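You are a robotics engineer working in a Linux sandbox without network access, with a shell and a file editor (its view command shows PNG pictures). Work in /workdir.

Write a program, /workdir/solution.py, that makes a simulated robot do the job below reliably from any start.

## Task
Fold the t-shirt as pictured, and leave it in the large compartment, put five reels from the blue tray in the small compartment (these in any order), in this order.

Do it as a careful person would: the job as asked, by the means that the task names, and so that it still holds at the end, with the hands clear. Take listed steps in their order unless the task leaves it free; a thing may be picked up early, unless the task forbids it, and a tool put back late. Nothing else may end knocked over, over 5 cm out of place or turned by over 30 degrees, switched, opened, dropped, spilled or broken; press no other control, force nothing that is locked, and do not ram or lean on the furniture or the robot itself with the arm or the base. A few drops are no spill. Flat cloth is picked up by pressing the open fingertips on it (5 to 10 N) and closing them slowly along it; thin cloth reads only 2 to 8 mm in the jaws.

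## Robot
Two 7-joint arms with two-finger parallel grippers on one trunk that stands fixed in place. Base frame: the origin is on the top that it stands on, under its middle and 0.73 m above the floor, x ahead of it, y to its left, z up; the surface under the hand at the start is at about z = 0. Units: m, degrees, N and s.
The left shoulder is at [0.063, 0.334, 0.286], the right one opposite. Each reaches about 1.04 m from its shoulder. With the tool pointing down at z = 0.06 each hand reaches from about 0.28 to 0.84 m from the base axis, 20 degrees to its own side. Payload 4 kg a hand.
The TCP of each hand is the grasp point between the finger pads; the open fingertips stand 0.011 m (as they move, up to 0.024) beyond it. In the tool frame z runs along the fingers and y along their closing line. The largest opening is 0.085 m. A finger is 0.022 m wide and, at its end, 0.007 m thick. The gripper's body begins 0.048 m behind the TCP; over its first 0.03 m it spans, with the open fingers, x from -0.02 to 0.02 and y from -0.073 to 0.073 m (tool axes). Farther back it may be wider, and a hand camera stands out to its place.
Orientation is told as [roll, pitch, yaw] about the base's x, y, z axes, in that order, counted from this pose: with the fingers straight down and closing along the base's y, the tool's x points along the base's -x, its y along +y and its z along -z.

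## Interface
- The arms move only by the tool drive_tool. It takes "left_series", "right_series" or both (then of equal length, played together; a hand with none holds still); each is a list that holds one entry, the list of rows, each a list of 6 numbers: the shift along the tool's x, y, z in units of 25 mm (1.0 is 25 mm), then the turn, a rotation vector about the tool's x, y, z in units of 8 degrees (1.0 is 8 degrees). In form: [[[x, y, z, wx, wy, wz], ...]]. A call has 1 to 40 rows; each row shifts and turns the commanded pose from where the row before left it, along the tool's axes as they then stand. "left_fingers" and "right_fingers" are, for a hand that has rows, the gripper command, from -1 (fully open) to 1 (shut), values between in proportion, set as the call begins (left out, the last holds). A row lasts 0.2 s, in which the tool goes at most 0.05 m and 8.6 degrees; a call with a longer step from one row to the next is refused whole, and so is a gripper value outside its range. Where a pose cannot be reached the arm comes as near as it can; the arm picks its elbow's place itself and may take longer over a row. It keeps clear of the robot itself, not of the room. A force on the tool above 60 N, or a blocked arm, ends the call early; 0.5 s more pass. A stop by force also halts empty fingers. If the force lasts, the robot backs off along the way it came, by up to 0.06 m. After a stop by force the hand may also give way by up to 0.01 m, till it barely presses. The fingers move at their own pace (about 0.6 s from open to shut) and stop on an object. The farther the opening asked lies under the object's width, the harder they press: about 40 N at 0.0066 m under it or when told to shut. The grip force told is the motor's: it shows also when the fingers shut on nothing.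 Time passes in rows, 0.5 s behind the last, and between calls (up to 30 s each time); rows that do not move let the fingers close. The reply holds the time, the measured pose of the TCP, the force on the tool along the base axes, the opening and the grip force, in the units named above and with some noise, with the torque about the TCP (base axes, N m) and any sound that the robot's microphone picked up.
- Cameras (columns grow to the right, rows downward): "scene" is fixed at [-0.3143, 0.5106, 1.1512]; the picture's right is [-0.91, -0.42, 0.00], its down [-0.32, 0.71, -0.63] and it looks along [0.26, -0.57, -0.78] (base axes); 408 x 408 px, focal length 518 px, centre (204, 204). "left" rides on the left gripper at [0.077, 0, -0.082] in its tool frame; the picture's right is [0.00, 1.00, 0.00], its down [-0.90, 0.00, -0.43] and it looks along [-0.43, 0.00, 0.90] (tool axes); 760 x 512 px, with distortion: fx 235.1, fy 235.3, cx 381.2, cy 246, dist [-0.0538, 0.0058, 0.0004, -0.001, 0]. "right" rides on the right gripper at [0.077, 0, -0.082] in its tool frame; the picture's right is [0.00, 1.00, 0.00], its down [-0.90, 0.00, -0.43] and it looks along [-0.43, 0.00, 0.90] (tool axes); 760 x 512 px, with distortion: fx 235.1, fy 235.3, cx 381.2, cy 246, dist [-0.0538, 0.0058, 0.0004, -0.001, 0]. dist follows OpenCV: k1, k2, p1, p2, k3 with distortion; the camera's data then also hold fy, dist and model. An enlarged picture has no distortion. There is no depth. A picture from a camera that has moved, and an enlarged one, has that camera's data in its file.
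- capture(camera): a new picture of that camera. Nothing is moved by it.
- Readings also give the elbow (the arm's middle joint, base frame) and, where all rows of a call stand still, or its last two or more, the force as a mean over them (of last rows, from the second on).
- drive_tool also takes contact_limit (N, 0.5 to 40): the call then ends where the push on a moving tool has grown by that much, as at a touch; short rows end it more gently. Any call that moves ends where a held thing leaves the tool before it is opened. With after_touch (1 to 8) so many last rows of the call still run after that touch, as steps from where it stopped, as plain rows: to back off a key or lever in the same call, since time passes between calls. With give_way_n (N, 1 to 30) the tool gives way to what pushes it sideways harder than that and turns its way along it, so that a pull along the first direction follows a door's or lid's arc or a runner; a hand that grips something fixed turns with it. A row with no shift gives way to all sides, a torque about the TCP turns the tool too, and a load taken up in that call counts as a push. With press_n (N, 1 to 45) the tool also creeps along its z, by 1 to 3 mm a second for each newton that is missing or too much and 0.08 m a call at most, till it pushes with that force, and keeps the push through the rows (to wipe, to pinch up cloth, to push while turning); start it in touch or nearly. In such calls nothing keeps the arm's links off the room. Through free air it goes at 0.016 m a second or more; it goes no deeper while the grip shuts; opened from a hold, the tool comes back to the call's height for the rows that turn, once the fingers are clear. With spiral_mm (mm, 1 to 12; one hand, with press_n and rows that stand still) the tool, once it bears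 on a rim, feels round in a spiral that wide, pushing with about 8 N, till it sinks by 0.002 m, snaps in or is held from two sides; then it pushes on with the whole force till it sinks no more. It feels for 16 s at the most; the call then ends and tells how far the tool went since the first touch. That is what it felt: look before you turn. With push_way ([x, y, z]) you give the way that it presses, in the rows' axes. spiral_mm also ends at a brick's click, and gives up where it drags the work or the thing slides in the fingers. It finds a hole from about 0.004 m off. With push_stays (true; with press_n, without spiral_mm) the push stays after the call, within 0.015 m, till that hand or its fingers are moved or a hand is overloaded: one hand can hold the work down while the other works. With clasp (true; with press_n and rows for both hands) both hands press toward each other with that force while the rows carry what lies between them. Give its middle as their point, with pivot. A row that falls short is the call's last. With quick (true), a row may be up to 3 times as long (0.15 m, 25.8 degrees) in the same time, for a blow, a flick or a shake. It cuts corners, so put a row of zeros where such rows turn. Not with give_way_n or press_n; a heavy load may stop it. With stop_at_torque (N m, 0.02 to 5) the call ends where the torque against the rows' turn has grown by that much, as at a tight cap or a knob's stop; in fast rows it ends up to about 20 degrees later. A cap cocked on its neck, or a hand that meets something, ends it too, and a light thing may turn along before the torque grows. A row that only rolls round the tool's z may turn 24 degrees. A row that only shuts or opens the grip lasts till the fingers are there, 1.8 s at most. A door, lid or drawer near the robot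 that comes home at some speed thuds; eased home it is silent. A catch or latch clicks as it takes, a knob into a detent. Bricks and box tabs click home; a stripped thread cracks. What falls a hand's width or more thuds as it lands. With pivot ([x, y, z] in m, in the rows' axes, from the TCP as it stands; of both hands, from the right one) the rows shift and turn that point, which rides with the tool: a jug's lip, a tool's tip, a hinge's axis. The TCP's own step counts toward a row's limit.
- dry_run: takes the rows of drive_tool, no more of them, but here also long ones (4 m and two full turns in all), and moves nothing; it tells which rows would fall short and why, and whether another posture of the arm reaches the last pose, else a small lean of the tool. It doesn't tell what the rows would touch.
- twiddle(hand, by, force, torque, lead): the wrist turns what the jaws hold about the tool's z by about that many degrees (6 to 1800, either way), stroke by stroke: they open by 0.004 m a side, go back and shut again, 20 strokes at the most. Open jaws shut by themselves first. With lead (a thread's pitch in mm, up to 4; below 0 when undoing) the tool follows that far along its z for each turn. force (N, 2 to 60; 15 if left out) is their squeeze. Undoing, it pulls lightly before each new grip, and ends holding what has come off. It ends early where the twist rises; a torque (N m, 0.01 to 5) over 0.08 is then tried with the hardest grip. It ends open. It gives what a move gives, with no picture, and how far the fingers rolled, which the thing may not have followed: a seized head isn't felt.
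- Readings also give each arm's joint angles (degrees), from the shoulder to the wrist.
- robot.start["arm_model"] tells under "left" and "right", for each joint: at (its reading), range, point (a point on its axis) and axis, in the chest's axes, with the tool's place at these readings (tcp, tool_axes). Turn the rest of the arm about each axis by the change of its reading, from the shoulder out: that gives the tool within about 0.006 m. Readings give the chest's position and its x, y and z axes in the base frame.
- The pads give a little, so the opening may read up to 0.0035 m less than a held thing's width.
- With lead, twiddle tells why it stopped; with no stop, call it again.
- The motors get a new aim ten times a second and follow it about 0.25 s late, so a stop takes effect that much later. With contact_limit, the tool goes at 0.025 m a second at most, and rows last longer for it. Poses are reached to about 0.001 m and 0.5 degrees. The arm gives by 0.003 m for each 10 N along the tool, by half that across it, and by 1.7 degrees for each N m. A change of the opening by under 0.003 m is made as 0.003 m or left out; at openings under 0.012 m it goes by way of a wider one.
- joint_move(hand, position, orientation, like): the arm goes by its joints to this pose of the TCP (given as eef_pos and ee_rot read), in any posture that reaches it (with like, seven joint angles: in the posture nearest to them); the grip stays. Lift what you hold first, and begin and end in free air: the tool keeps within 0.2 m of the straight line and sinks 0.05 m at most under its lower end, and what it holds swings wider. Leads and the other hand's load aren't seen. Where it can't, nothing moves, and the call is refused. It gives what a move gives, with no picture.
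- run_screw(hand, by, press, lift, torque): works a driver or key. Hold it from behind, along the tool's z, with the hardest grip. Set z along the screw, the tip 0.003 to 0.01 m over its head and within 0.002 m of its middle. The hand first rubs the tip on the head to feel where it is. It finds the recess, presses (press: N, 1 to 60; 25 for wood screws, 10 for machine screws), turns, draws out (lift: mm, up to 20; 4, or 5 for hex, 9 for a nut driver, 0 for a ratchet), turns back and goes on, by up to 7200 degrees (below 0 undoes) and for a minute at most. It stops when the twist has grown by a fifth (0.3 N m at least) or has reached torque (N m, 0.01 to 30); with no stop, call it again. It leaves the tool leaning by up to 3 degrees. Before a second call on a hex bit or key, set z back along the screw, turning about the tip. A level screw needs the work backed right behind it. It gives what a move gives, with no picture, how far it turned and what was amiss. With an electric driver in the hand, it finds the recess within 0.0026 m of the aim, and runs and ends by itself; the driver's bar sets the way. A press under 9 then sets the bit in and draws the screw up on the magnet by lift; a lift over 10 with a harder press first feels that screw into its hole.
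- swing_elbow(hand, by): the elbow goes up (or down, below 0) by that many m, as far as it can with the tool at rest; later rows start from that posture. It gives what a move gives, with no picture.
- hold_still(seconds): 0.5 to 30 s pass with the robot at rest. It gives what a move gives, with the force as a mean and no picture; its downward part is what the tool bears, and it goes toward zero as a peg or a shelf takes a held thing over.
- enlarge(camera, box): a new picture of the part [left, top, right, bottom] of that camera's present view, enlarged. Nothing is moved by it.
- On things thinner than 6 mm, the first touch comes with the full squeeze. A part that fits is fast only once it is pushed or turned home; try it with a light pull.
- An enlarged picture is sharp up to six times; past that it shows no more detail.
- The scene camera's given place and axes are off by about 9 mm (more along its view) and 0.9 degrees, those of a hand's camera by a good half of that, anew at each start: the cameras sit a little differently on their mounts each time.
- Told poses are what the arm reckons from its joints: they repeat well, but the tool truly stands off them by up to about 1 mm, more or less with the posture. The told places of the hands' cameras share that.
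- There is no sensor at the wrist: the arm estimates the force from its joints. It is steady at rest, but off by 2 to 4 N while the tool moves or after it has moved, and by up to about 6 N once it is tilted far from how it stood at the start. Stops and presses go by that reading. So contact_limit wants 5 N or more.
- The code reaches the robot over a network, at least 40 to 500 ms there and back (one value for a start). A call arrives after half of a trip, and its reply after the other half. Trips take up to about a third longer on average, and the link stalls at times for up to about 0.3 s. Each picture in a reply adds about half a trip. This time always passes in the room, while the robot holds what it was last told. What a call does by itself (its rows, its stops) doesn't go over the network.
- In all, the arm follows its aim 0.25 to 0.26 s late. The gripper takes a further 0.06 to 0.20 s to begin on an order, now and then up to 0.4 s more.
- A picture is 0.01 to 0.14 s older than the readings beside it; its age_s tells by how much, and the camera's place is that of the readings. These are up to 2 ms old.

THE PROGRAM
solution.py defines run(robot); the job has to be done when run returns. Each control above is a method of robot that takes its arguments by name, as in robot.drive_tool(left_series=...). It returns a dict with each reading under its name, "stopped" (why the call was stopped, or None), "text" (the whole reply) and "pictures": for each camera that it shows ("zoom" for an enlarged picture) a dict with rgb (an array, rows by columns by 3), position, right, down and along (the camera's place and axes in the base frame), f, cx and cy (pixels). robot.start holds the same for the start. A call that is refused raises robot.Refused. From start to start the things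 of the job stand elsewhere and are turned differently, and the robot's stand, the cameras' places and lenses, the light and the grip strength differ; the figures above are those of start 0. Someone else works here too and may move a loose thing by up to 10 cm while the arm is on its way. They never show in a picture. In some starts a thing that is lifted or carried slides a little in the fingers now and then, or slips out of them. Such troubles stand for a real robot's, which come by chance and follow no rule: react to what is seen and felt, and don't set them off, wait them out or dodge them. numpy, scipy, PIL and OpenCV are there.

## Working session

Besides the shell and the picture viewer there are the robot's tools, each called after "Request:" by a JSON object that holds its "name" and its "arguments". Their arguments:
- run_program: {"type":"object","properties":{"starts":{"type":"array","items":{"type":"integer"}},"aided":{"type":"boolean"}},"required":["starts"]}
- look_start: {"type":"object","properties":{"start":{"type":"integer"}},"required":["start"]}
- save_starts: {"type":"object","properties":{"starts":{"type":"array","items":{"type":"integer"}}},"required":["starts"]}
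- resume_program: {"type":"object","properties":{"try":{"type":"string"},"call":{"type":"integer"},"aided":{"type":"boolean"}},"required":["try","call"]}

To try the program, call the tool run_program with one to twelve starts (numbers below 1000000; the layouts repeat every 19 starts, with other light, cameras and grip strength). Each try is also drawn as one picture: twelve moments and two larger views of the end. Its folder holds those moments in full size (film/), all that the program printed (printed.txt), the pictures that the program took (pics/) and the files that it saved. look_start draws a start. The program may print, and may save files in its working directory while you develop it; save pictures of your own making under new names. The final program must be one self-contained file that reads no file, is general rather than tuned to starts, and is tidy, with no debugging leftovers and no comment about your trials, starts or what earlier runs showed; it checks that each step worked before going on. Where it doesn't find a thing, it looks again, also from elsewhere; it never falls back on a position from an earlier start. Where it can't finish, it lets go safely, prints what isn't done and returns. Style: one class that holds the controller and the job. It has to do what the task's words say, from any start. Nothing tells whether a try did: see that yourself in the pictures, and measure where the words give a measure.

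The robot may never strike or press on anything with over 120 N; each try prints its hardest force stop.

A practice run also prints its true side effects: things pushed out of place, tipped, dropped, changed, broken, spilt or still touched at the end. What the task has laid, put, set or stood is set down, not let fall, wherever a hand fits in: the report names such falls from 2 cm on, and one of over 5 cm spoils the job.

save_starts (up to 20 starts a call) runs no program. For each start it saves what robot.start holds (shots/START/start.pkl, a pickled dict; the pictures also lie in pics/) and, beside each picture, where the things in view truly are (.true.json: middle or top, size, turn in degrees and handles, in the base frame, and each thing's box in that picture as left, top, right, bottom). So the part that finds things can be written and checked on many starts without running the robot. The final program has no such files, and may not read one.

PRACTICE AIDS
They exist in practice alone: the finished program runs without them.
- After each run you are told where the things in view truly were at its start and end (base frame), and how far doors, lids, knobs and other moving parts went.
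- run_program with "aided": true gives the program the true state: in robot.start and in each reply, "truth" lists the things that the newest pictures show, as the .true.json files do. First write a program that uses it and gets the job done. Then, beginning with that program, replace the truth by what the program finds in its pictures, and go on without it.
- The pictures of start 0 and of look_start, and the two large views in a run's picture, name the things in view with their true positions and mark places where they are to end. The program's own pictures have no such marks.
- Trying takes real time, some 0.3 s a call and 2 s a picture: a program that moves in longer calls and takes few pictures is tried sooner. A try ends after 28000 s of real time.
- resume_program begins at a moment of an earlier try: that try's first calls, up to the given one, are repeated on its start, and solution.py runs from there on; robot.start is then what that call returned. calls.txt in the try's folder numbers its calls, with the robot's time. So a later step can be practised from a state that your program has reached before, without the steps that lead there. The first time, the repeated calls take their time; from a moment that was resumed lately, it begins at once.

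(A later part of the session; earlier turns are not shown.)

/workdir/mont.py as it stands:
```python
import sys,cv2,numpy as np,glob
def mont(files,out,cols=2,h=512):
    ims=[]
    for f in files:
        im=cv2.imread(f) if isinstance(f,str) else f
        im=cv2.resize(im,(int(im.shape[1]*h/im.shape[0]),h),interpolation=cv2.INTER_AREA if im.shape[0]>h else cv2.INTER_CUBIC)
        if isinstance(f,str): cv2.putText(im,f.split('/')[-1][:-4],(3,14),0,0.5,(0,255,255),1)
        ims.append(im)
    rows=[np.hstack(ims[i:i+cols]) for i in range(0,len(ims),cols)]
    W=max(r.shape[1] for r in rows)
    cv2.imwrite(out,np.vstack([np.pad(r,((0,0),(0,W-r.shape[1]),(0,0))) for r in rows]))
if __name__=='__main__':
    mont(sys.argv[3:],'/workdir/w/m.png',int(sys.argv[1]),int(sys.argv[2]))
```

```bash
cd /workdir; cat src/50_motion.py src/55_posture.py src/60_look.py
```

```text
class Packer:
    """The controller and the job."""

    def __init__(self, robot):
        self.robot = robot
        self.state = robot.start
        self.models = robot.start["arm_model"]
        self.chest = np.array(robot.start["chest position"])
        self.shut = dict.fromkeys(HANDS, False)
        self.mounts, self.wood = {}, {}
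        self.place, self.home = {}, {}      # where the leaflet and the kit tray are, and belong
        self.reels = []

    # ------------------------------------------------------------ arm model

    def pose(self, hand):
        return np.array(self.state[hand + "_eef_pos"]), rpy(*self.state[hand + "_ee_rot"])

    def gap(self, hand):
        return self.state[hand + "_finger_gap"]

    def tips(self, hand):
        position, rot = self.pose(hand)
        return position + TIPS * rot[:, 2]

    def holds(self, hand):
        return self.shut[hand] and self.gap(hand) > 0.001

    def base(self, hand):
        return np.array(self.models[hand]["point"][0][:2]) + self.chest[:2]

    def forward(self, hand, joints):
        """TCP, tool axes, and the points and axes of the joints."""
        model = self.models[hand]
        rot, shift = np.eye(3), self.chest.copy()
        points, axes = [], []
        for point, axis, zero, angle in zip(model["point"], model["axis"], model["at"], joints):
            points.append(rot @ point + shift)
            axes.append(rot @ axis)
            rot = rot @ turn(axis, angle - zero)
            shift = points[-1] - rot @ point
        return (rot @ model["tcp"] + shift, rot @ np.transpose(model["tool_axes"]),
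                np.array(points), np.array(axes))

    def awkwardness(self, hand, poses):
        """By how many degrees the arm would overstep its easy ranges, following these poses with the least motion."""
        joints = np.array(self.state[hand + "_joint angles"], float)
        low, high = np.transpose(self.models[hand]["range"]) + np.outer([1, -1], [15, 10, 80, 6, 15, 2, 15])
        worst = 0.0
        for position, rot in poses:
            for _ in range(2):
                tcp, axes, points, hinges = self.forward(hand, joints)
                error = np.r_[position - tcp, 0.3 * rotvec(rot @ axes.T)]
                jac = np.vstack([np.cross(hinges, tcp - points).T, 0.3 * hinges.T])
                step = jac.T @ np.linalg.solve(jac @ jac.T + 2e-4 * np.eye(6), error)
                joints = joints + np.clip(np.degrees(step), -25, 25)
            worst = max(worst, np.max(low - joints), np.max(joints - high))
        return worst + np.sum(np.maximum(low - joints, 0) + np.maximum(joints - high, 0))

    # ------------------------------------------------------------ motion

    @staticmethod
    def between(start, end, turns=0):
        """A function 0..1 -> pose from start to end, with the length and the angle of that way."""
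        (p0, r0), (p1, r1) = start, end
        axis = np.cross(r0[:, 2], r1[:, 2])
        lean = np.degrees(np.arctan2(np.linalg.norm(axis), r0[:, 2] @ r1[:, 2]))
        axis = unit(axis)
        rest = (turn(axis, lean) @ r0).T @ r1
        spin = np.degrees(np.arctan2(rest[1, 0], rest[0, 0])) + 360 * turns

        def pose(t):
            return p0 + t * (p1 - p0), turn(axis, t * lean) @ r0 @ turn(UP, t * spin)
        return pose, np.linalg.norm(p1 - p0), np.hypot(lean, spin)

    def way_round(self, hand, start, end):
        """The waypoint for the pose end, with the hand rolling the way that suits its wrist."""
        ways = {turns: self.between(start, end, turns) for turns in (0, 1, -1)}
        costs = {}
        for turns in sorted(ways, key=lambda k: ways[k][2])[:2]:
            pose, length, angle = ways[turns]
            steps = np.linspace(0, 1, int(max(length / 0.05, angle / 12)) + 2)
            costs[turns] = self.awkwardness(hand, map(pose, steps)) + 0.03 * angle
            if costs[turns] < 5.4:
                break
        return (*end, min(costs, key=costs.get))

    def call(self, name, **arguments):
        try:
            self.state = {**self.state, **getattr(self.robot, name)(**arguments)}
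        except self.robot.Refused as refusal:
            raise Failed(f"{name} was refused: {refusal}")
        return self.state

    def drive(self, paths, speed=0.2, spin=40.0, gaps=None, rest=0, **options):
        """Take the hands through their waypoints together. Returns why it stopped early, or None.

        A waypoint is a position, or (position, tool axes), or (position, tool axes, whole turns on the way).
        """
        legs = {}
        for hand, waypoints in paths.items():
            last, legs[hand] = self.pose(hand), []
            for waypoint in waypoints:
                if not isinstance(waypoint, tuple):
                    waypoint = (waypoint, last[1])
                end = (np.asarray(waypoint[0], float), waypoint[1])
                legs[hand].append(self.between(last, end, *waypoint[2:]))
                last = end
        times = {hand: np.array([max(length / speed, angle / spin, 1e-3) for _, length, angle in leg])
                 for hand, leg in legs.items()}
        if len({len(t) for t in times.values()}) == 1:
            times = dict.fromkeys(times, np.max(list(times.values()), axis=0))
        count = int(np.ceil(max(t.sum() for t in times.values()) / 0.2))
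        rows = {}
        for hand, leg in legs.items():
            ends = np.r_[0, np.cumsum(times[hand])]
            marks = np.interp(np.linspace(0, ends[-1], count + 1), ends, np.arange(len(ends)))
            poses = [leg[i][0](m - i) for m in marks for i in [min(int(m), len(leg) - 1)]]
            if min(wall_room(*pose) for pose in poses) < min(wall_room(*poses[0]), 0.0) - 0.004:
                raise Failed(f"the {hand} hand would touch the wall")
            rows[hand] = [np.r_[r0.T @ (p1 - p0) / 0.025, np.degrees(rotvec(r0.T @ r1)) / 8].tolist()
                          for (p0, r0), (p1, r1) in zip(poses, poses[1:])] + [[0.0] * 6] * rest
        if speed > 0.24 or spin > 42:
            options["quick"] = True
        for hand, gap in (gaps or {}).items():
            options[hand + "_fingers"] = self.finger_command(hand, gap)
        for first in range(0, count + rest, 40):
            series = {hand + "_series": [r[first:first + 40]] for hand, r in rows.items()}
            if self.call("drive_tool", **series, **options)["stopped"]:
                return self.state["stopped"]
        return None

    def move(self, paths, *pace, **options):
        """The same, for a way on which nothing should stop the hands."""
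        stopped = self.drive(paths, *pace, **options)
        if stopped:
            raise Failed(stopped)
        for hand, waypoints in paths.items():
            goal = waypoints[-1][0] if isinstance(waypoints[-1], tuple) else waypoints[-1]
            if np.linalg.norm(self.pose(hand)[0] - goal) > 0.02:
                raise Failed("an arm fell short of its goal")

    def feel_to(self, hand, goal):
        """Go gently to a pose, unless the hand is stopped twice by a touch. Returns how far off it ends."""
        for _ in range(2):
            if not self.drive({hand: [goal]}, contact_limit=10):
                break
        return np.linalg.norm(self.pose(hand)[0] - goal[0])

    def finger_command(self, hand, gap):
        self.shut[hand] = gap == 0
        return float(np.clip(1 - 2 * gap / OPEN, -1, 1))

    def jaws(self, gaps, rows=1, **options):
        """Set the openings with the arms at rest."""
        for hand, gap in gaps.items():
            options[hand + "_series"] = [[[0.0] * 6] * rows]
            options[hand + "_fingers"] = self.finger_command(hand, gap)
        self.call("drive_tool", **options)

    def strain(self, hand, tcp, along):
        """How far (m) the wrist lies outside its easy room, for fingers pointing these ways."""
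        wrist = tcp - WRIST * along
        flat = wrist[..., :2] - self.base(hand)
        radius = np.linalg.norm(flat, axis=-1)
        rise = wrist[..., 2] - self.chest[2]
        span = np.hypot(radius, rise)
        bend = np.arccos(np.clip((span ** 2 + FOREARM ** 2 - UPPER_ARM ** 2) / (2 * span * FOREARM), -1, 1))
        slope = np.arctan2(rise, radius) - bend
        outward = np.sum(along[..., :2] * flat, axis=-1) / radius
        kink = np.degrees(np.arccos(np.clip(outward * np.cos(slope) + along[..., 2] * np.sin(slope), -1, 1)))
        excess = [0.22 - radius, 0.258 - span, span - 0.705, (kink - 108) / 200,
                  wrist[..., 0] - (WALL - 0.06), 0.14 - np.hypot(wrist[..., 0], wrist[..., 1])]
        return sum(np.maximum(e, 0) for e in excess)

    def easy(self, hand, tcp, closing, camera=None, lean=(0.0, 0.0), level=False):
        """A pose with the fingers as near to pointing down as the arm allows with ease.

        closing is the level closing line, camera the side on which the camera should ride,
        lean the wanted level part of the fingers' way. With level, both tips stay equally high.
        """
        tcp, closing = np.asarray(tcp, float), unit(closing[:2])
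        steps = np.arange(-0.9, 0.901, 0.03)
        across, lengthwise = np.meshgrid(steps, [0.0] if level else steps)
        flat = (across[..., None] * left_of(closing) + lengthwise[..., None] * closing).reshape(-1, 2)
        flat = flat[np.linalg.norm(flat, axis=1) < 0.95]
        along = np.c_[flat, -np.sqrt(1 - np.sum(flat ** 2, axis=1))]
        cost = np.sum((flat - lean) ** 2, axis=1) + 30 * self.strain(hand, tcp, along)
        rot = tool(along[np.argmin(cost)], at(closing, 0))
        if camera is None:
            camera = tcp[:2] - self.base(hand)
        rot = flip_if(rot, rot[:2, 0] @ np.asarray(camera)[:2] < 0)
        return tcp, rot

    def fingers_at(self, hand, xy, z, camera, lean=(0.0, 0.0), level=False):
        """An easy pose with the closed fingertips at this place and the camera on this side."""
        camera = np.asarray(camera, float)
        return with_tips_at(xy, z, self.easy(hand, at(xy, z + TIPS), left_of(camera), camera, lean, level)[1])

    def travel(self, goals, gaps=None, height=0.2):
        """Take empty hands to these poses, crossing the bench no lower than height."""
        paths = {}
        for hand, (position, rot) in goals.items():
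            lifted = raised(self.pose(hand), max(height - self.pose(hand)[0][2], 0.0))
            over = at(position, max(position[2], height)), rot
            paths[hand] = [lifted, self.way_round(hand, lifted, over), position]
        self.move(paths, 0.36, 75.0, gaps=gaps)

    def rest_pose(self, hand):
        return np.array([0.45, 0.28 if hand == "left" else -0.55, 0.3]), rpy(yaw=180)

    def set_upright(self, hand, position, rot, inward=0.0):
        """Go by the joints to a pose in free air, arriving with the elbow over the arm, or so many degrees inward."""
        swing = bearing(position[:2] - WRIST * rot[:2, 2] - self.base(hand))
        roll = (swing - bearing(rot[:, 0]) + 180) % 360 - 180
        like = [inward - SIDE[hand] * swing, 20.0, inward, 85.0, 0.0, 75.0, SIDE[hand] * roll]
        angles = Rotation.from_matrix(rot @ DOWN).as_euler("xyz", degrees=True)
        self.call("joint_move", hand=hand, position=position.tolist(), orientation=angles.tolist(),
                  like=[float(np.clip(a, -174, 174)) for a in like])

    def lift_off(self, hand):
        """Lift an empty hand off the bench, easing its wrist on the way."""
        position, rot = self.pose(hand)
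        if position[2] < 0.12:
            roll = SIDE[hand] * self.state[hand + "_joint angles"][6]
            rot = turn(UP, roll - np.clip(roll, -130, 130)) @ rot
            self.drive({hand: [self.easy(hand, [min(position[0], 0.54), position[1], 0.16], rot[:, 1], rot[:, 0])]})

    def rest(self, *hands):
        """Take empty hands to their own sides, high over the bench."""
        self.take_stand({hand: self.rest_pose(hand) for hand in hands or HANDS}, 0.15)

    def take_stand(self, goals, height):
        """Take empty hands to poses in free air, and bring up an elbow that has swung aside."""
        away = {hand: goal for hand, goal in goals.items() if np.linalg.norm(self.pose(hand)[0] - goal[0]) > 0.01}
        if away:
            try:
                self.travel(away, height=height)
            except Failed:
                for hand in away:
                    self.lift_off(hand)
        for hand, goal in goals.items():
            joints = self.state[hand + "_joint angles"]
            if np.linalg.norm(self.pose(hand)[0] - goal[0]) > 0.02:
                self.set_upright(hand, *goal)
            elif max(abs(joints[2]), abs(joints[4])) > 35:
                with suppress(Failed):
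                    self.set_upright(hand, *goal)
    # ------------------------------------------------------------ looking

    def raw_picture(self, hand, box=None):
        reply = self.call("enlarge", camera=hand, box=box) if box else self.call("capture", camera=hand)
        return self.prepared(reply["pictures"]["zoom" if box else hand])

    @staticmethod
    def prepared(picture):
        cam = dict(picture, **{key: np.array(picture[key], float) for key in ("position", "right", "down", "along")})
        cam["free"] = free_of_gripper(cam)
        return cam

    def corrected(self, hand, cam):
        return dict(remounted(cam, self.mounts[hand]), wood=self.wood[hand],
                    tint=chroma(cam["rgb"], 0.7) - self.wood[hand])

    def picture(self, hand, box=None):
        return self.corrected(hand, self.raw_picture(hand, box))

    def survey(self):
        """Look around with both hands: learn how the cameras sit, and find the rigid things."""
        self.take_stand({hand: (np.array([0.33, -0.175 + s * 0.345, 0.33]), DOWN) for hand, s in SIDE.items()}, 0.35)
        pictures = [(hand, self.raw_picture(hand)) for hand in HANDS]
        for x, out, z, side, lean in ((0.30, 0.02, 0.27, 125, (0.35, -0.25)), (0.36, -0.02, 0.36, 70, (-0.2, -0.3)),
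                                      (0.28, 0.04, 0.25, 15, (0.1, 0.1)), (0.33, 0.0, 0.33, -40, (0.2, -0.35)),
                                      (0.30, 0.0, 0.33, 0, (0.3, 0.0))):
            paths = {}
            for hand, s in SIDE.items():
                camera = heading(-s * side)
                goal = self.easy(hand, [x, -0.2 + s * (0.3 + out), z], left_of(camera), camera, (lean[0], s * lean[1]))
                paths[hand] = [self.way_round(hand, self.pose(hand), goal)]
            self.drive(paths, 0.3, 70, dict.fromkeys(HANDS, OPEN))
            pictures += [(hand, self.raw_picture(hand)) for hand in HANDS]
        self.mounts = mount_offsets(pictures)
        for hand in HANDS:
            self.wood[hand] = np.median([wood_colour(cam) for h, cam in pictures if h == hand], axis=0)
        cams = [self.corrected(hand, cam) for hand, cam in pictures]
        self.reels = reels_in(cams[2], (0.0, 0.5, -0.05, 0.38))
        for thing, y in ((LEAFLET, -0.25), (KIT_TRAY, -0.55)):
            if not self.spot(thing, cams[-2:]):
                self.look_for(thing, y)

    def spot(self, thing, cams):
        """Search these pictures for a rigid thing, and note its place."""
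        pose, score = search(thing, cams)
        pose = refine(thing, cams, pose) if score > 0.6 else None
        if pose is not None:
            self.place[thing.name] = pose
        return pose is not None

    def look_for(self, thing, y):
        """Find a rigid thing that was last about at this y, looking from one place after another."""
        self.rest()
        for shift, z in ((0.0, 0.33), (0.15, 0.38), (-0.15, 0.38), (0.3, 0.35), (-0.3, 0.35)):
            there = float(np.clip(y + shift, -0.75, 0.15))
            hand = "left" if there > -0.2 else "right"
            self.travel({hand: self.easy(hand, [0.3, there, z], (0, 1), (1, 0), (0.3, 0))}, {hand: OPEN}, 0.33)
            found = self.spot(thing, [self.picture(hand)])
            self.rest(hand)
            if found:
                return
        raise Failed(f"the {thing.name} was not found")

    def confirm(self, thing, hand):
        """Whether the hand's camera, where it is, sees the thing about at its noted place."""
        pose = refine(thing, [self.picture(hand)], self.place[thing.name])
        if pose is not None:
            self.place[thing.name] = pose
        return pose is not None

    def overview(self, hand="left", y=MIDDLE):
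        """A picture of the middle of the bench from straight above."""
        self.travel({hand: (np.array([0.375, y, 0.39]), rpy(0, 5, 0))}, {hand: OPEN})
        return self.picture(hand, [140, 0, 620, 300])

    def see_shirt(self, z=0.003):
        """Clear the view and look at the shirt, whose edges are about at height z."""
        self.rest()
        for hand, y in (("left", MIDDLE), ("left", 0.05), ("right", -0.55)):
            shirt = shirt_in(self.overview(hand, y), z)
            if shirt:
                return shirt
            self.rest(hand)
        raise Failed("the shirt was not found")
```

```bash
cd /workdir; cat src/65_rigid.py src/80_reels.py; cat dev.py exp18.py exp19.py; ls runs | tail -30
```

```text
    # ------------------------------------------------------------ sliding the leaflet and the kit tray

    def approach(self, thing, hand, standing, gap, height):
        """Take the hand to where standing(pose) says, and make sure that the thing is still there."""
        for _ in range(4):
            before = self.place[thing.name]
            self.travel({hand: standing(before)}, {hand: gap}, height)
            if not self.confirm(thing, hand):
                self.look_for(thing, before[1])
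            elif np.linalg.norm(self.place[thing.name][:2] - before[:2]) < 0.03:
                return self.place[thing.name]
        raise Failed(f"the {thing.name} is not where it was seen")

    @staticmethod
    def leaflet_grip(pose):
        """The grip on the leaflet's left edge, turned so little that the wrist keeps off the wall and the arm."""
        edge = placed(pose, on_panel(PANEL_HALF - 0.005, 0.095))
        frame = (0, 0, np.clip(pose[2], -2.0, 4.0))
        slope, right = placed(frame, on_panel(0, 1)), placed(frame, (0, -1, 0))
        rot = tool(right - 0.36 * slope, np.cross(right, slope))
        return edge, flip_if(rot, rot[2, 0] < 0)

    def slide_leaflet(self, hand, goal):
        """Slide the leaflet to a pose by its left edge. Returns where it stood."""
        def standing(pose):
            position, rot = self.leaflet_grip(pose)
            return position - 0.12 * rot[:, 2] + [-0.04, 0.0, 0.02], rot
        goal = np.r_[goal[:2], np.clip(goal[2], -2.0, 4.0)]
        origin = None
        for _ in range(4):
            pose = self.approach(LEAFLET, hand, standing, 0.05, 0.3)
            origin = pose if origin is None else origin
            if np.linalg.norm(pose[:2] - goal[:2]) < 0.015 and abs(pose[2] - goal[2]) < 15:
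                break
            position, rot = self.leaflet_grip(pose)
            self.move({hand: [(position - 0.05 * rot[:, 2], rot)]})
            self.drive({hand: [position]}, 0.05)
            self.jaws({hand: 0})
            if self.holds(hand):
                near, far = sorted((pose, goal), key=lambda p: -p[1])
                square = np.array([far[0], near[1] - 0.03, 0.0])
                way = [square, goal] if near[1] - far[1] > 0.05 else [goal]
                self.drive({hand: [self.leaflet_grip(p) for p in way]}, 0.12, 15)
                position, rot = self.pose(hand)
                angle = bearing(np.cross(UP, rot[:, 1]) * np.sign(np.cross(UP, rot[:, 1])[1])) - 90
                self.place["leaflet"] = np.r_[(position - self.leaflet_grip(np.r_[0, 0, angle])[0])[:2], angle]
            self.jaws({hand: 0.05})
            self.move({hand: [position - 0.06 * rot[:, 2], standing(self.place["leaflet"])]})
            if self.confirm(LEAFLET, hand) and np.linalg.norm(self.place["leaflet"][:2] - goal[:2]) < 0.015:
                break
        else:
            raise Failed("the leaflet did not follow the hand")
        position, rot = self.pose(hand)
        self.drive({hand: [self.easy(hand, position + 0.09 * UP, rot[:, 1], rot[:, 0], 0.7 * rot[:2, 2])]}, 0.2, 60)
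        self.rest(hand)
        return origin

    def park_leaflet(self):
        """Slide the leaflet along the wall to the right, out of the way."""
        self.rest()
        self.home["leaflet"] = self.place["leaflet"]
        if self.place["leaflet"][1] > HAND_OVER[1]:
            self.home["leaflet"] = self.slide_leaflet("left", HAND_OVER)
        self.slide_leaflet("right", PARKED)

    def return_leaflet(self):
        self.rest()
        home = self.home["leaflet"]
        if self.place["leaflet"][1] < HAND_OVER[1] - 0.02:
            self.slide_leaflet("right", HAND_OVER if home[1] > HAND_OVER[1] else home)
        if home[1] > HAND_OVER[1]:
            self.slide_leaflet("left", home)

    def tray_grip(self, pose):
        """The right hand's grip on the kit tray's right wall."""
        ahead = heading(pose[2])
        return self.fingers_at("right", placed(pose, (LARGE, 0.002 - TRAY[1])), 0.01, ahead, level=True)

    def slide_tray(self, goal):
        """Slide the kit tray to a pose, passing in front of the right arm's foot."""
        def standing(pose):
            return raised(self.tray_grip(pose), 0.16)
        for attempt in range(4):
            pose = self.approach(KIT_TRAY, "right", standing, 0.06, 0.2)
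            self.home.setdefault("kit tray", pose)
            if np.linalg.norm(pose[:2] - goal[:2]) < 0.008 and abs(pose[2] - goal[2]) < 3:
                return
            grip = self.tray_grip(pose)
            self.move({"right": [raised(grip, 0.025)]}, gaps={"right": 0.018})
            if self.feel_to("right", grip) < 0.005:
                self.jaws({"right": 0})
            if self.holds("right"):
                way = [goal]
                if (pose[1] < -0.5) != (goal[1] < -0.5):
                    way.insert(0, np.array([0.305, -0.53, 0.0]))
                if not self.drive({"right": [self.tray_grip(p) for p in way]}, 0.1, 15):
                    self.place["kit tray"] = goal
            self.jaws({"right": 0.018})
            self.move({"right": [raised(self.pose("right"), 0.05)]})
        raise Failed("the kit tray did not follow the hand")

    # ------------------------------------------------------------ the reels

    def in_small(self, xy):
        x, y = own(self.place["kit tray"], xy)
        return abs(x - SMALL) < 0.03 and abs(y) < 0.105

    def find_reel(self):
        """Look for a reel that is not in the small compartment yet, from one place after another."""
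        for x, y, z, lean in ((0.23, 0.1, 0.22, -0.3), (0.42, 0.12, 0.25, 0.0), (0.42, MIDDLE, 0.25, 0.0),
                              (0.25, MIDDLE, 0.25, -0.3)):
            self.travel({"left": self.easy("left", [x, y, z], (0, 1), (-1, 0), (lean, 0))}, {"left": OPEN}, 0.15)
            loose = [reel for reel in reels_in(self.picture("left"), (0.0, 0.63, -0.45, 0.39)) if not self.in_small(reel)]
            if loose:
                return loose
        return []

    def slot_pose(self, grip, reel, slot):
        """The pose that holds a reel, gripped like this, at a place along the small compartment."""
        tray = self.place["kit tray"]
        spin = turn(UP, tray[2] - 90 - bearing(np.cross(grip[1][:, 1], -UP)))
        return at(placed(tray, (SMALL, slot)), 0) + spin @ (grip[0] - at(reel, 0)), spin @ grip[1]

    def reel_grip(self, reel, slots):
        """The easiest grip for a reel, and the one of these slots that suits it."""
        options = []
        for angle in range(0, 360, 10):
            rot = self.easy("left", at(reel, 0.035), heading(angle + 90), heading(angle), level=True)[1]
            lean = abs(rot[2, 0])
            position = at(reel, 0.02) - (TIPS - 0.002 - (0.011 - 0.008 * lean) / -rot[2, 2]) * rot[:, 2]
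            wrist = position - WRIST * rot[:, 2]
            if abs((angle - bearing(wrist[:2] - self.base("left")) + 180) % 360 - 180) > 155:
                continue
            parts = position + np.array([[0.077, 0, -0.082], [0, 0.06, -0.06], [0, -0.06, -0.06]]) @ rot.T
            room = min(np.linalg.norm(parts[:, :2] - post, axis=1).min() for post in ((0, 0), self.base("left")))
            for slot in slots:
                there = self.slot_pose((position, rot), reel, slot)
                strain = self.strain("left", position, rot[:, 2]) + self.strain("left", there[0], there[1][:, 2])
                cost = (2 * lean + 0.7 * max(-rot[2, 0], 0) + 50 * strain + 30 * max(0.1 - room, 0)
                        + 50 * max(-wall_room(position, rot), 0) + 0.002 * abs((angle + 270) % 360 - 180) - 0.2 * slot)
                options.append((cost, (position, rot), slot))
        return min(options, key=lambda option: option[0])[1:]

    def pick_reel(self, reel, slots):
        """Take up the reel that was seen here. Returns its place, the grip and its slot, or None."""
        for _ in range(3):
            grip, slot = self.reel_grip(reel, slots)
            self.travel({"left": raised(grip, 0.085)}, {"left": 0.056}, 0.13)
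            area = (reel[0] - 0.14, reel[0] + 0.14, reel[1] - 0.14, reel[1] + 0.14)
            seen = [r for r in reels_in(self.picture("left"), area) if not self.in_small(r)]
            if not seen:
                return None
            before, reel = reel, min(seen, key=lambda r: np.linalg.norm(r - reel))
            if np.linalg.norm(reel - before) < 0.012:
                break
        else:
            return None
        grip = (grip[0] + at(reel - before, 0), grip[1])
        self.move({"left": [raised(grip, 0.03)]}, 0.15)
        if self.feel_to("left", grip) < 0.004:
            self.jaws({"left": 0})
        if self.holds("left") and abs(self.gap("left") - REEL) < 0.005:
            return reel, (self.pose("left")[0], grip[1]), slot
        self.jaws({"left": 0.056})
        self.move({"left": [raised(grip, 0.085)]})
        return None

    def place_reel(self, reel, grip, slot):
        """Carry the reel low over the bench, and set it down in its slot."""
        self.move({"left": [raised(grip, CARRY)]}, 0.15)
        for _ in range(3):
            there = self.slot_pose(grip, reel, slot)
            halfway = at((0.26, 0.03), grip[0][2] + CARRY)
            turned = self.way_round("left", self.pose("left"), (halfway, there[1]))
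            self.move({"left": [turned, raised(there, CARRY)]}, 0.2, 40)
            if self.confirm(KIT_TRAY, "left") or self.spot(KIT_TRAY, [self.picture("left")]):
                break
            self.move({"left": [raised(there, 0.2)]})
            if not self.spot(KIT_TRAY, [self.picture("left")]):
                self.travel({"right": self.easy("right", [0.3, -0.42, 0.33], (0, 1), (1, 0), (0.3, 0.2))}, height=0.33)
                self.spot(KIT_TRAY, [self.picture("right")])
                self.rest("right")
        else:
            raise Failed("the kit tray was not found")
        there = self.slot_pose(grip, reel, slot)
        self.move({"left": [raised(there, CARRY), raised(there, 0.03)]}, 0.1)
        if self.feel_to("left", raised(there, 0.0005)) > 0.014:
            raise Failed("the reel does not go down into the compartment")
        self.jaws({"left": REEL + 0.011})
        self.move({"left": [raised(there, 0.07)]}, 0.12)

    def stowed_reels(self):
        """Look into the small compartment. Returns how far along it each reel stands."""
        tray = self.place["kit tray"]
        x, y = placed(tray, (SMALL, 0.0))
        self.travel({"left": self.easy("left", [x + 0.05, y, 0.2], (0, 1), (-1, 0), (-0.2, 0))}, {"left": OPEN}, 0.15)
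        cam = self.picture("left")
        pose = refine(KIT_TRAY, [cam], tray)
        if pose is None:
            self.look_for(KIT_TRAY, tray[1])
        else:
            self.place["kit tray"] = pose
        return [own(self.place["kit tray"], reel)[1] for reel in reels_in(cam, (x - 0.15, x + 0.15, y - 0.25, y + 0.25))
                if self.in_small(reel)]

    def pack_reels(self):
        """Move the reels into the small compartment. Returns how many stand there."""
        self.rest()
        stowed, loose = [], []
        for _ in range(16):
            slots = [y for y in np.linspace(-0.085, 0.085, 5) if all(abs(y - other) > REEL + 0.002 for other in stowed)]
            loose = loose or self.find_reel()
            if not slots or not loose:
                break
            loose.sort(key=lambda reel: np.linalg.norm(reel - self.base("left")))
            try:
                picked = self.pick_reel(loose.pop(0), slots)
                if picked:
                    self.place_reel(*picked)
                    stowed.append(picked[2])
                else:
                    loose = []
            except Failed as trouble:
                print(f"Trying again: {trouble}")
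                self.let_go()
                loose = []
            if not loose:
                stowed = self.stowed_reels()
                if len(stowed) == 5:
                    break
        return len(stowed)

import sys,os,time,glob,pickle,json
import numpy as np, cv2
def build(root='/workdir/src'):
    return ''.join(open(f).read() for f in sorted(glob.glob(root+'/*.py')))
exec(compile(build(),'built','exec'),globals())
def save(p,im): cv2.imwrite(p,np.ascontiguousarray(im[...,::-1] if im.ndim==3 else im))
def load(p):
    c=json.load(open(p.replace('.png','.json')))
    for k in('position','right','down','along'): c[k]=np.array(c[k])
    c['rgb']=cv2.imread(p)[...,::-1].copy(); return c
def ortho(c,x0=-0.1,x1=0.7,y0=-0.8,y1=0.45,res=0.002,z=0):
    X,Y=np.meshgrid(np.arange(x1,x0,-res),np.arange(y1,y0,-res),indexing='ij')
    uv=project(c,np.stack([X,Y,np.full_like(X,z)],-1)).astype(np.float32)
    return cv2.remap(c['rgb'],uv[...,0],uv[...,1],cv2.INTER_CUBIC)
def grid(im,x1=0.7,y1=0.45,res=0.002,step=0.1):
    im=im.copy()
    for k in np.arange(-2,2,step):
        r=int(round((x1-k)/res)); c=int(round((y1-k)/res))
        if 0<=r<im.shape[0]: im[r,::6]=(0,0,255); cv2.putText(im,f'{k:.2f}',(2,r-2),0,0.35,(0,0,255),1)
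        if 0<=c<im.shape[1]: im[::6,c]=(0,0,255); cv2.putText(im,f'{k:.2f}',(c+2,10),0,0.35,(0,0,255),1)
    return im
def runno():
    import re; return int(re.search(r'runs/(\d+)',os.getcwd()).group(1))
def stno():
    import re; return int(re.search(r'start(\d+)',os.getcwd()).group(1))
def truth0(name,st=None):
    st=stno() if st is None else st
    for c in('scene','left','right'):
        for t in json.load(open(f'/workdir/shots/{st%19}/pics/000_{c}.true.json'))['things']:
            if name in t['name']: return t
    if name=='kit tray':
        t,d=(truth0('large comp',st),LARGE) if truth0('large comp',st) else (truth0('small comp',st),SMALL)
        t=dict(t or dict(top=[0.22,-0.57],yaw=-90)); t['centre']=list(np.array(t['top'][:2])-d*heading(t['yaw']+90)); return t

import traceback, functools
def short(a):
    if isinstance(a,np.ndarray):
        if a.ndim==1 and len(a)<=12: return '['+','.join(f'{v:.3f}' for v in a)+']'
        return f'<{a.shape}>'
    if isinstance(a,(float,np.floating)): return f'{a:.3f}'
    if isinstance(a,(list,tuple)): return '('+','.join(map(short,a[:6]))+')'
    if isinstance(a,dict): return '{'+','.join(f'{k}:{short(v)}' for k,v in list(a.items())[:2])+'}'
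    if isinstance(a,SimpleNamespace):
        if hasattr(a,'name'): return a.name
        if hasattr(a,'widths'): return f'pose{short(a.pose)} w{mm(a.widths)} near{mm(a.near)} far{mm(a.far)}'
        return 'shirt'
    if callable(a): return 'f'
    return str(a)[:80]
def mm(a): return str((np.array(a)*1000).round().astype(int).tolist()).replace(', ',',')
D=None
def px(sh,p): return tuple(((sh.view.corner-np.asarray(p)[:2])[::-1]*1000).round().astype(int).tolist())
def resave(sh):
    if hasattr(sh,'file'): cv2.imwrite(sh.file,sh.im[:600,170:970,::-1],[cv2.IMWRITE_JPEG_QUALITY,88])
_shirt_in,_free_hem,_free_sleeves,_settle,_tip_near,_refine,_search,_reels_in=shirt_in,free_hem,free_sleeves,settle,tip_near,refine,search,reels_in
def shirt_in(cam,*a):
    sh=_shirt_in(cam,*a)
    if D is not None:
        if sh is None: D.log('   no shirt')
        else:
            sh.im=sh.view.rgb.copy()
            for p in sh.border[::2]: sh.im[px(sh,p)[1]%sh.im.shape[0],px(sh,p)[0]%sh.im.shape[1]]=(0,255,0)
            sh.file=f's{D.n:03d}.jpg'; resave(sh)
            D.log(f'   shirt {sh.file} mid{mm(sh.middle)} area {sh.mask.sum()/1e6:.3f} print {(sh.pale&sh.mask).sum()/1e6/PRINT_AREA:.2f}')
    return sh
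def overlay(sh,corners,pose,col):
    if hasattr(sh,'im'):
        P=placed(pose,corners)
        for a,b in zip(P,P[1:]): cv2.line(sh.im,px(sh,a),px(sh,b),col,1)
        resave(sh)
def free_hem(sh):
    r=_free_hem(sh)
    if D is not None:
        D.log(f'   match 4 hem {short(r)}')
        if r is not None: overlay(sh,[(0,-0.16),(0,0.16)],r,(0,0,255))
    return r
def free_sleeves(sh):
    r=_free_sleeves(sh)
    if D is not None: D.log(f'   sleeves {short(r)}')
    return r
def settle(sh,corners,pose):
    r=_settle(sh,corners,pose)
    if D is not None: D.log(f'   settle {len(corners)} {short(r[0])} {r[1]:.2f}'); overlay(sh,corners,r[0],(0,255,255))
    return r
def tip_near(sh,guess,*a):
    r=_tip_near(sh,guess,*a)
    if D is not None:
        D.log(f'   tip guess{mm(guess)} -> {mm(r)}')
        if hasattr(sh,'im'): cv2.circle(sh.im,px(sh,r),4,(255,0,0),1); resave(sh)
    return r
def refine(thing,cams,pose):
    r=_refine(thing,cams,pose)
    if D is not None: D.log(f'   refine {thing.name} {short(pose)} -> {short(r)}', D.true(thing.name))
    return r
def search(thing,cams):
    r=_search(thing,cams)
    if D is not None: D.log(f'   search {thing.name} {short(r)}')
    return r
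def reels_in(cam,area):
    r=_reels_in(cam,area)
    if D is not None: D.log(f'   reels {mm(r)}', 'true '+mm([t['centre'][:2] for t in D.truth or [] if t['name']=='reel']) if D.truth else '')
    return r
KEEP=('models','chest','shut','mounts','wood','place','home','reels')
def states(run):
    out={}
    with open(f'/workdir/runs/{run}/states.pkl','rb') as f:
        while True:
            try: n,z=pickle.load(f)
            except EOFError: return out
            out[n]=z
class Dev(Packer):
    def __init__(s,robot,resume=None):
        global D
        D=s; s.logf=open('log.txt','w',buffering=1); s.n=0; s.t0=time.time(); s.truth=robot.start.get('truth'); s.depth=0; s.sf=open('states.pkl','wb'); s.last=''
        if resume:
            z=states(resume[0])[resume[1]]; robot.start['arm_model']=z['models']; robot.start.setdefault('chest position',z['chest'])
        super().__init__(robot)
        if resume: s.__dict__.update(z); s.n=resume[1]
    def log(s,*a): print(*a,file=s.logf)
    def true(s,name):
        for t in s.truth or []:
            if name in t['name']:
                a=(t['yaw']+180)%180-90; c=np.array(t['centre'][:2])
                if name=='leaflet': c=c-0.0965*heading(a)
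                return f'true {short(np.r_[c,a])}'
        return ''
    def dump(s): pickle.dump((s.n,{k:v for k,v in s.__dict__.items() if k not in('robot','state','logf','sf','truth','n','depth','last','t0')}),s.sf); s.sf.flush()
    def call(s,name,**k):
        s.dump()
        r=super().call(name,**k); s.n+=1
        hs=[h for h in HANDS if h+'_series' in k or k.get('hand')==h]
        for h in hs:
            s.log(f"#{s.n} {r['time']:.0f}s/{time.time()-s.t0:.0f} {h[0]}{'J' if name=='joint_move' else ''} {mm(r[h+'_eef_pos'])} {[int(round(a)) for a in r[h+'_ee_rot']]} F{[int(round(f)) for f in r[h+'_wrist_force']]} g{r[h+'_finger_gap']*1000:.1f} q{[int(a) for a in r[h+'_joint angles']]}".replace(', ',','), ('STOP '+r['stopped'][:70]) if r['stopped'] else '')
        if not hs: s.log(f"#{s.n} {r['time']:.0f}s {name} {k.get('camera','')}")
        ex=[l for l in r['text'].split('\n') if not l.startswith(('left','right','time','chest','stopped')) and 'so far' not in l and 'pics/' not in l and l.strip() and l!='taken' and 'of its own' not in l]
        if ex: s.log('   !!',str(ex)[:200])
        if r.get('truth'):
            s.truth=r['truth']
            for t in s.truth:
                if 'shirt' in t['name']:
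                    l=f"   S top {mm(t['top_z'])} own {mm(t['own_corners'])} neck {mm(t['neck'])} open {t['lies_open']}"
                    if l!=s.last: s.log(l)
                    s.last=l
        return r
    def go(s,f):
        try: f()
        except Exception: s.log(traceback.format_exc()); print(traceback.format_exc()[-600:])
        s.dump()
def traced(name):
    f=getattr(Packer,name)
    def g(s,*a,**k):
        s.log(f"{'>'*(s.depth+1)} {name} @{s.n} {s.state['time']:.0f}s "+' '.join(map(short,a))); s.depth+=1
        try:
            r=f(s,*a,**k)
            if r is not None: s.log(f"{'<'*s.depth} {name} {short(r)}")
            return r
        except Failed as e:
            s.log(f"{'<'*s.depth} {name} FAILED @{s.n} {e}"); raise
        finally: s.depth-=1
    setattr(Dev,name,g)
import inspect as _i
QUIET='pose gap tips holds base forward awkwardness way_round call drive move finger_command jaws strain easy fingers_at travel rest_pose lift_off rest take_stand raw_picture corrected picture spot confirm overview tray_grip check_hold carry facing touch_down span straight_up tip_grip arc in_small slot_pose reel_grip attempt work see_shirt approach __init__ release'.split()
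for _n,_f in list(Packer.__dict__.items()):
    if _i.isfunction(_f) and _n not in QUIET and not _n.startswith('_'): traced(_n)
def pic_of(run,n):
    """the corrected picture that call n of a run took"""
    calls=[l.split() for l in open(f'/workdir/runs/{run}/calls.txt')]
    P=sorted(f for f in glob.glob(f'/workdir/runs/{run}/pics/*.png') if not os.path.basename(f).startswith('000_'))
    shots=[int(c[0]) for c in calls if c[-1] in('capture','enlarge')]
    f=P[len(P)-1-shots[::-1].index(n)] if len(P)<len(shots) else P[shots.index(n)]
    hand=[l.split()[3] for l in open(f'/workdir/runs/{run}/log.txt') if l.startswith(f'#{n} ')][0]
    S=states(run); z=S[max(S)]; cam=Packer.prepared(load(f)); cam['file']=f
    return dict(remounted(cam,z['mounts'][hand]),wood=z['wood'][hand],tint=chroma(cam['rgb'],0.7)-z['wood'][hand])
def sub(p,a,b):
    p='/workdir/src/'+[f for f in sorted(os.listdir('/workdir/src')) if f.startswith(p)][0]
    s=open(p).read(); assert s.count(a)==1,(p,s.count(a),a); open(p,'w').write(s.replace(a,b))
import sys; sys.path.insert(0,'/workdir')
import dev
from dev import *
dev.PATIENCE=640
def run(robot):
    s=Dev(robot)
    if stno()%2: s.far_grip=(0.362,0.143,0.057)
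    s.log('VARIANT',s.far_grip)
    s.go(s.work)
import sys; sys.path.insert(0,'/workdir')
import dev
from dev import *
dev.PATIENCE=400
class X(Dev):
    def release(s,hands,stroke=(0.0,0.0),gaps=(0.04,0.04)):
        if len(hands)==2 and gaps==(0.02,0.024):
            far=max(HANDS,key=lambda h:s.tips(h)[0]); s.log('   closeup',far); dev.shirt_in(s.picture(far),0.006)
        return super().release(hands,stroke,gaps)
def run(robot):
    s=X(robot)
    def job():
        s.survey(); s.park_leaflet()
        for attempt in count():
            pose=s.spread(attempt==0)
            try:
                packet=s.fold_hem(s.fold_sides(pose)); s.log('FLAWS',s.flaws(packet))
                s.turn_into_tray(packet); s.rest(); s.slide_tray(np.array([0.37,MIDDLE-0.005,0.0])); print(s.inspect()); return
            except Failed as e:
                s.recover(e); s.clear_middle()
    s.go(job)
025_start37
025_start38
025_start39
025_start40
025_start41
025_start42
026_start43
026_start44
026_start45
026_start46
026_start47
026_start48
026_start49
026_start50
026_start51
026_start52
026_start53
026_start54
027_start55
027_start56
027_start57
027_start58
027_start59
027_start60
027_start61
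027_start62
027_start63
027_start64
027_start65
027_start66
```

```bash
cd /workdir; cat packs.py folds.py; python packs.py '027_*' 5 300; cp w/m.png w/packs27.png; ls runs/027_start58; cat runs/027_start58/printed.txt | tail -30
```

```text
import sys,glob,re,cv2,numpy as np
from mont import mont
pats,cols,h=sys.argv[1].split(','),int(sys.argv[2]),int(sys.argv[3]); ims=[]
for pat in pats:
  for R in sorted(glob.glob('/workdir/runs/'+pat)):
    L=open(R+'/log.txt').read().split('\n'); last=None
    for l in L:
        if l.startswith('   shirt s'): last=l.split()[1]; mid=eval(re.search(r'mid(\S+)',l)[1])
        if re.match(r'<+ (fold_hem pose|inspect )',l):
            im=cv2.imread(R+'/'+last); r,c=650-mid[0],420-mid[1]-170; im=cv2.copyMakeBorder(im,150,150,150,150,0)[r+10:r+290,c+25:c+275]
            im=cv2.resize(im,None,fx=2,fy=2,interpolation=cv2.INTER_CUBIC); cv2.putText(im,f"{R.split('start')[1]} {last[:4]}",(3,550),0,0.8,(255,0,0),2); ims.append(im)
mont(ims,'/workdir/w/m.png',cols,h)
import sys,glob,re,cv2,numpy as np
from mont import mont
pats,cols,h=sys.argv[1].split(','),int(sys.argv[2]),int(sys.argv[3])
ims=[]
for pat in pats:
  for R in sorted(glob.glob('/workdir/runs/'+pat)):
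    L=open(R+'/log.txt').read().split('\n'); on=False; rows=[]; last=None
    for i,l in enumerate(L):
        if re.match(r'>+ fold_sides ',l): on=True; rows.append([last])
        if re.match(r'>+ (spread|pack_reels|recover) ',l): on=False
        if l.startswith('   shirt s'):
            last=[l.split()[1],[]]
            if on: rows[-1].append(last)
        if re.match(r'>+ pinch ',l) and on: last[1]+=[(h_[0],float(x),float(y)) for h_,x,y in re.findall(r'(left|right):\(\[([-\d.]+),([-\d.]+)',l)]
    for row in rows:
        for f,ps in row[:cols]:
            im=cv2.imread(R+'/'+f)
            for h_,x,y in ps:
                if x>0.3: cv2.circle(im,(int((0.42-y)*1000)-170,int((0.65-x)*1000)),5,(0,255,0) if h_=='l' else (0,0,255),2)
            im=im[20:530,140:660]; cv2.putText(im,f"{R[-10:]} {f[:4]}",(3,503),0,0.8,(255,0,0),2); ims.append(im)
        ims+=[np.zeros((510,520,3),np.uint8)]*(cols-len(row[:cols]))
mont(ims,'/workdir/w/m.png',cols,h)
calls.txt
film
film.png
log.txt
pics
printed.txt
s045.jpg
s052.jpg
s063.jpg
s073.jpg
s084.jpg
s093.jpg
s099.jpg
s104.jpg
s113.jpg
s119.jpg
s124.jpg
s131.jpg
s139.jpg
s153.jpg
s177.jpg
solution.py
states.pkl
[]
```

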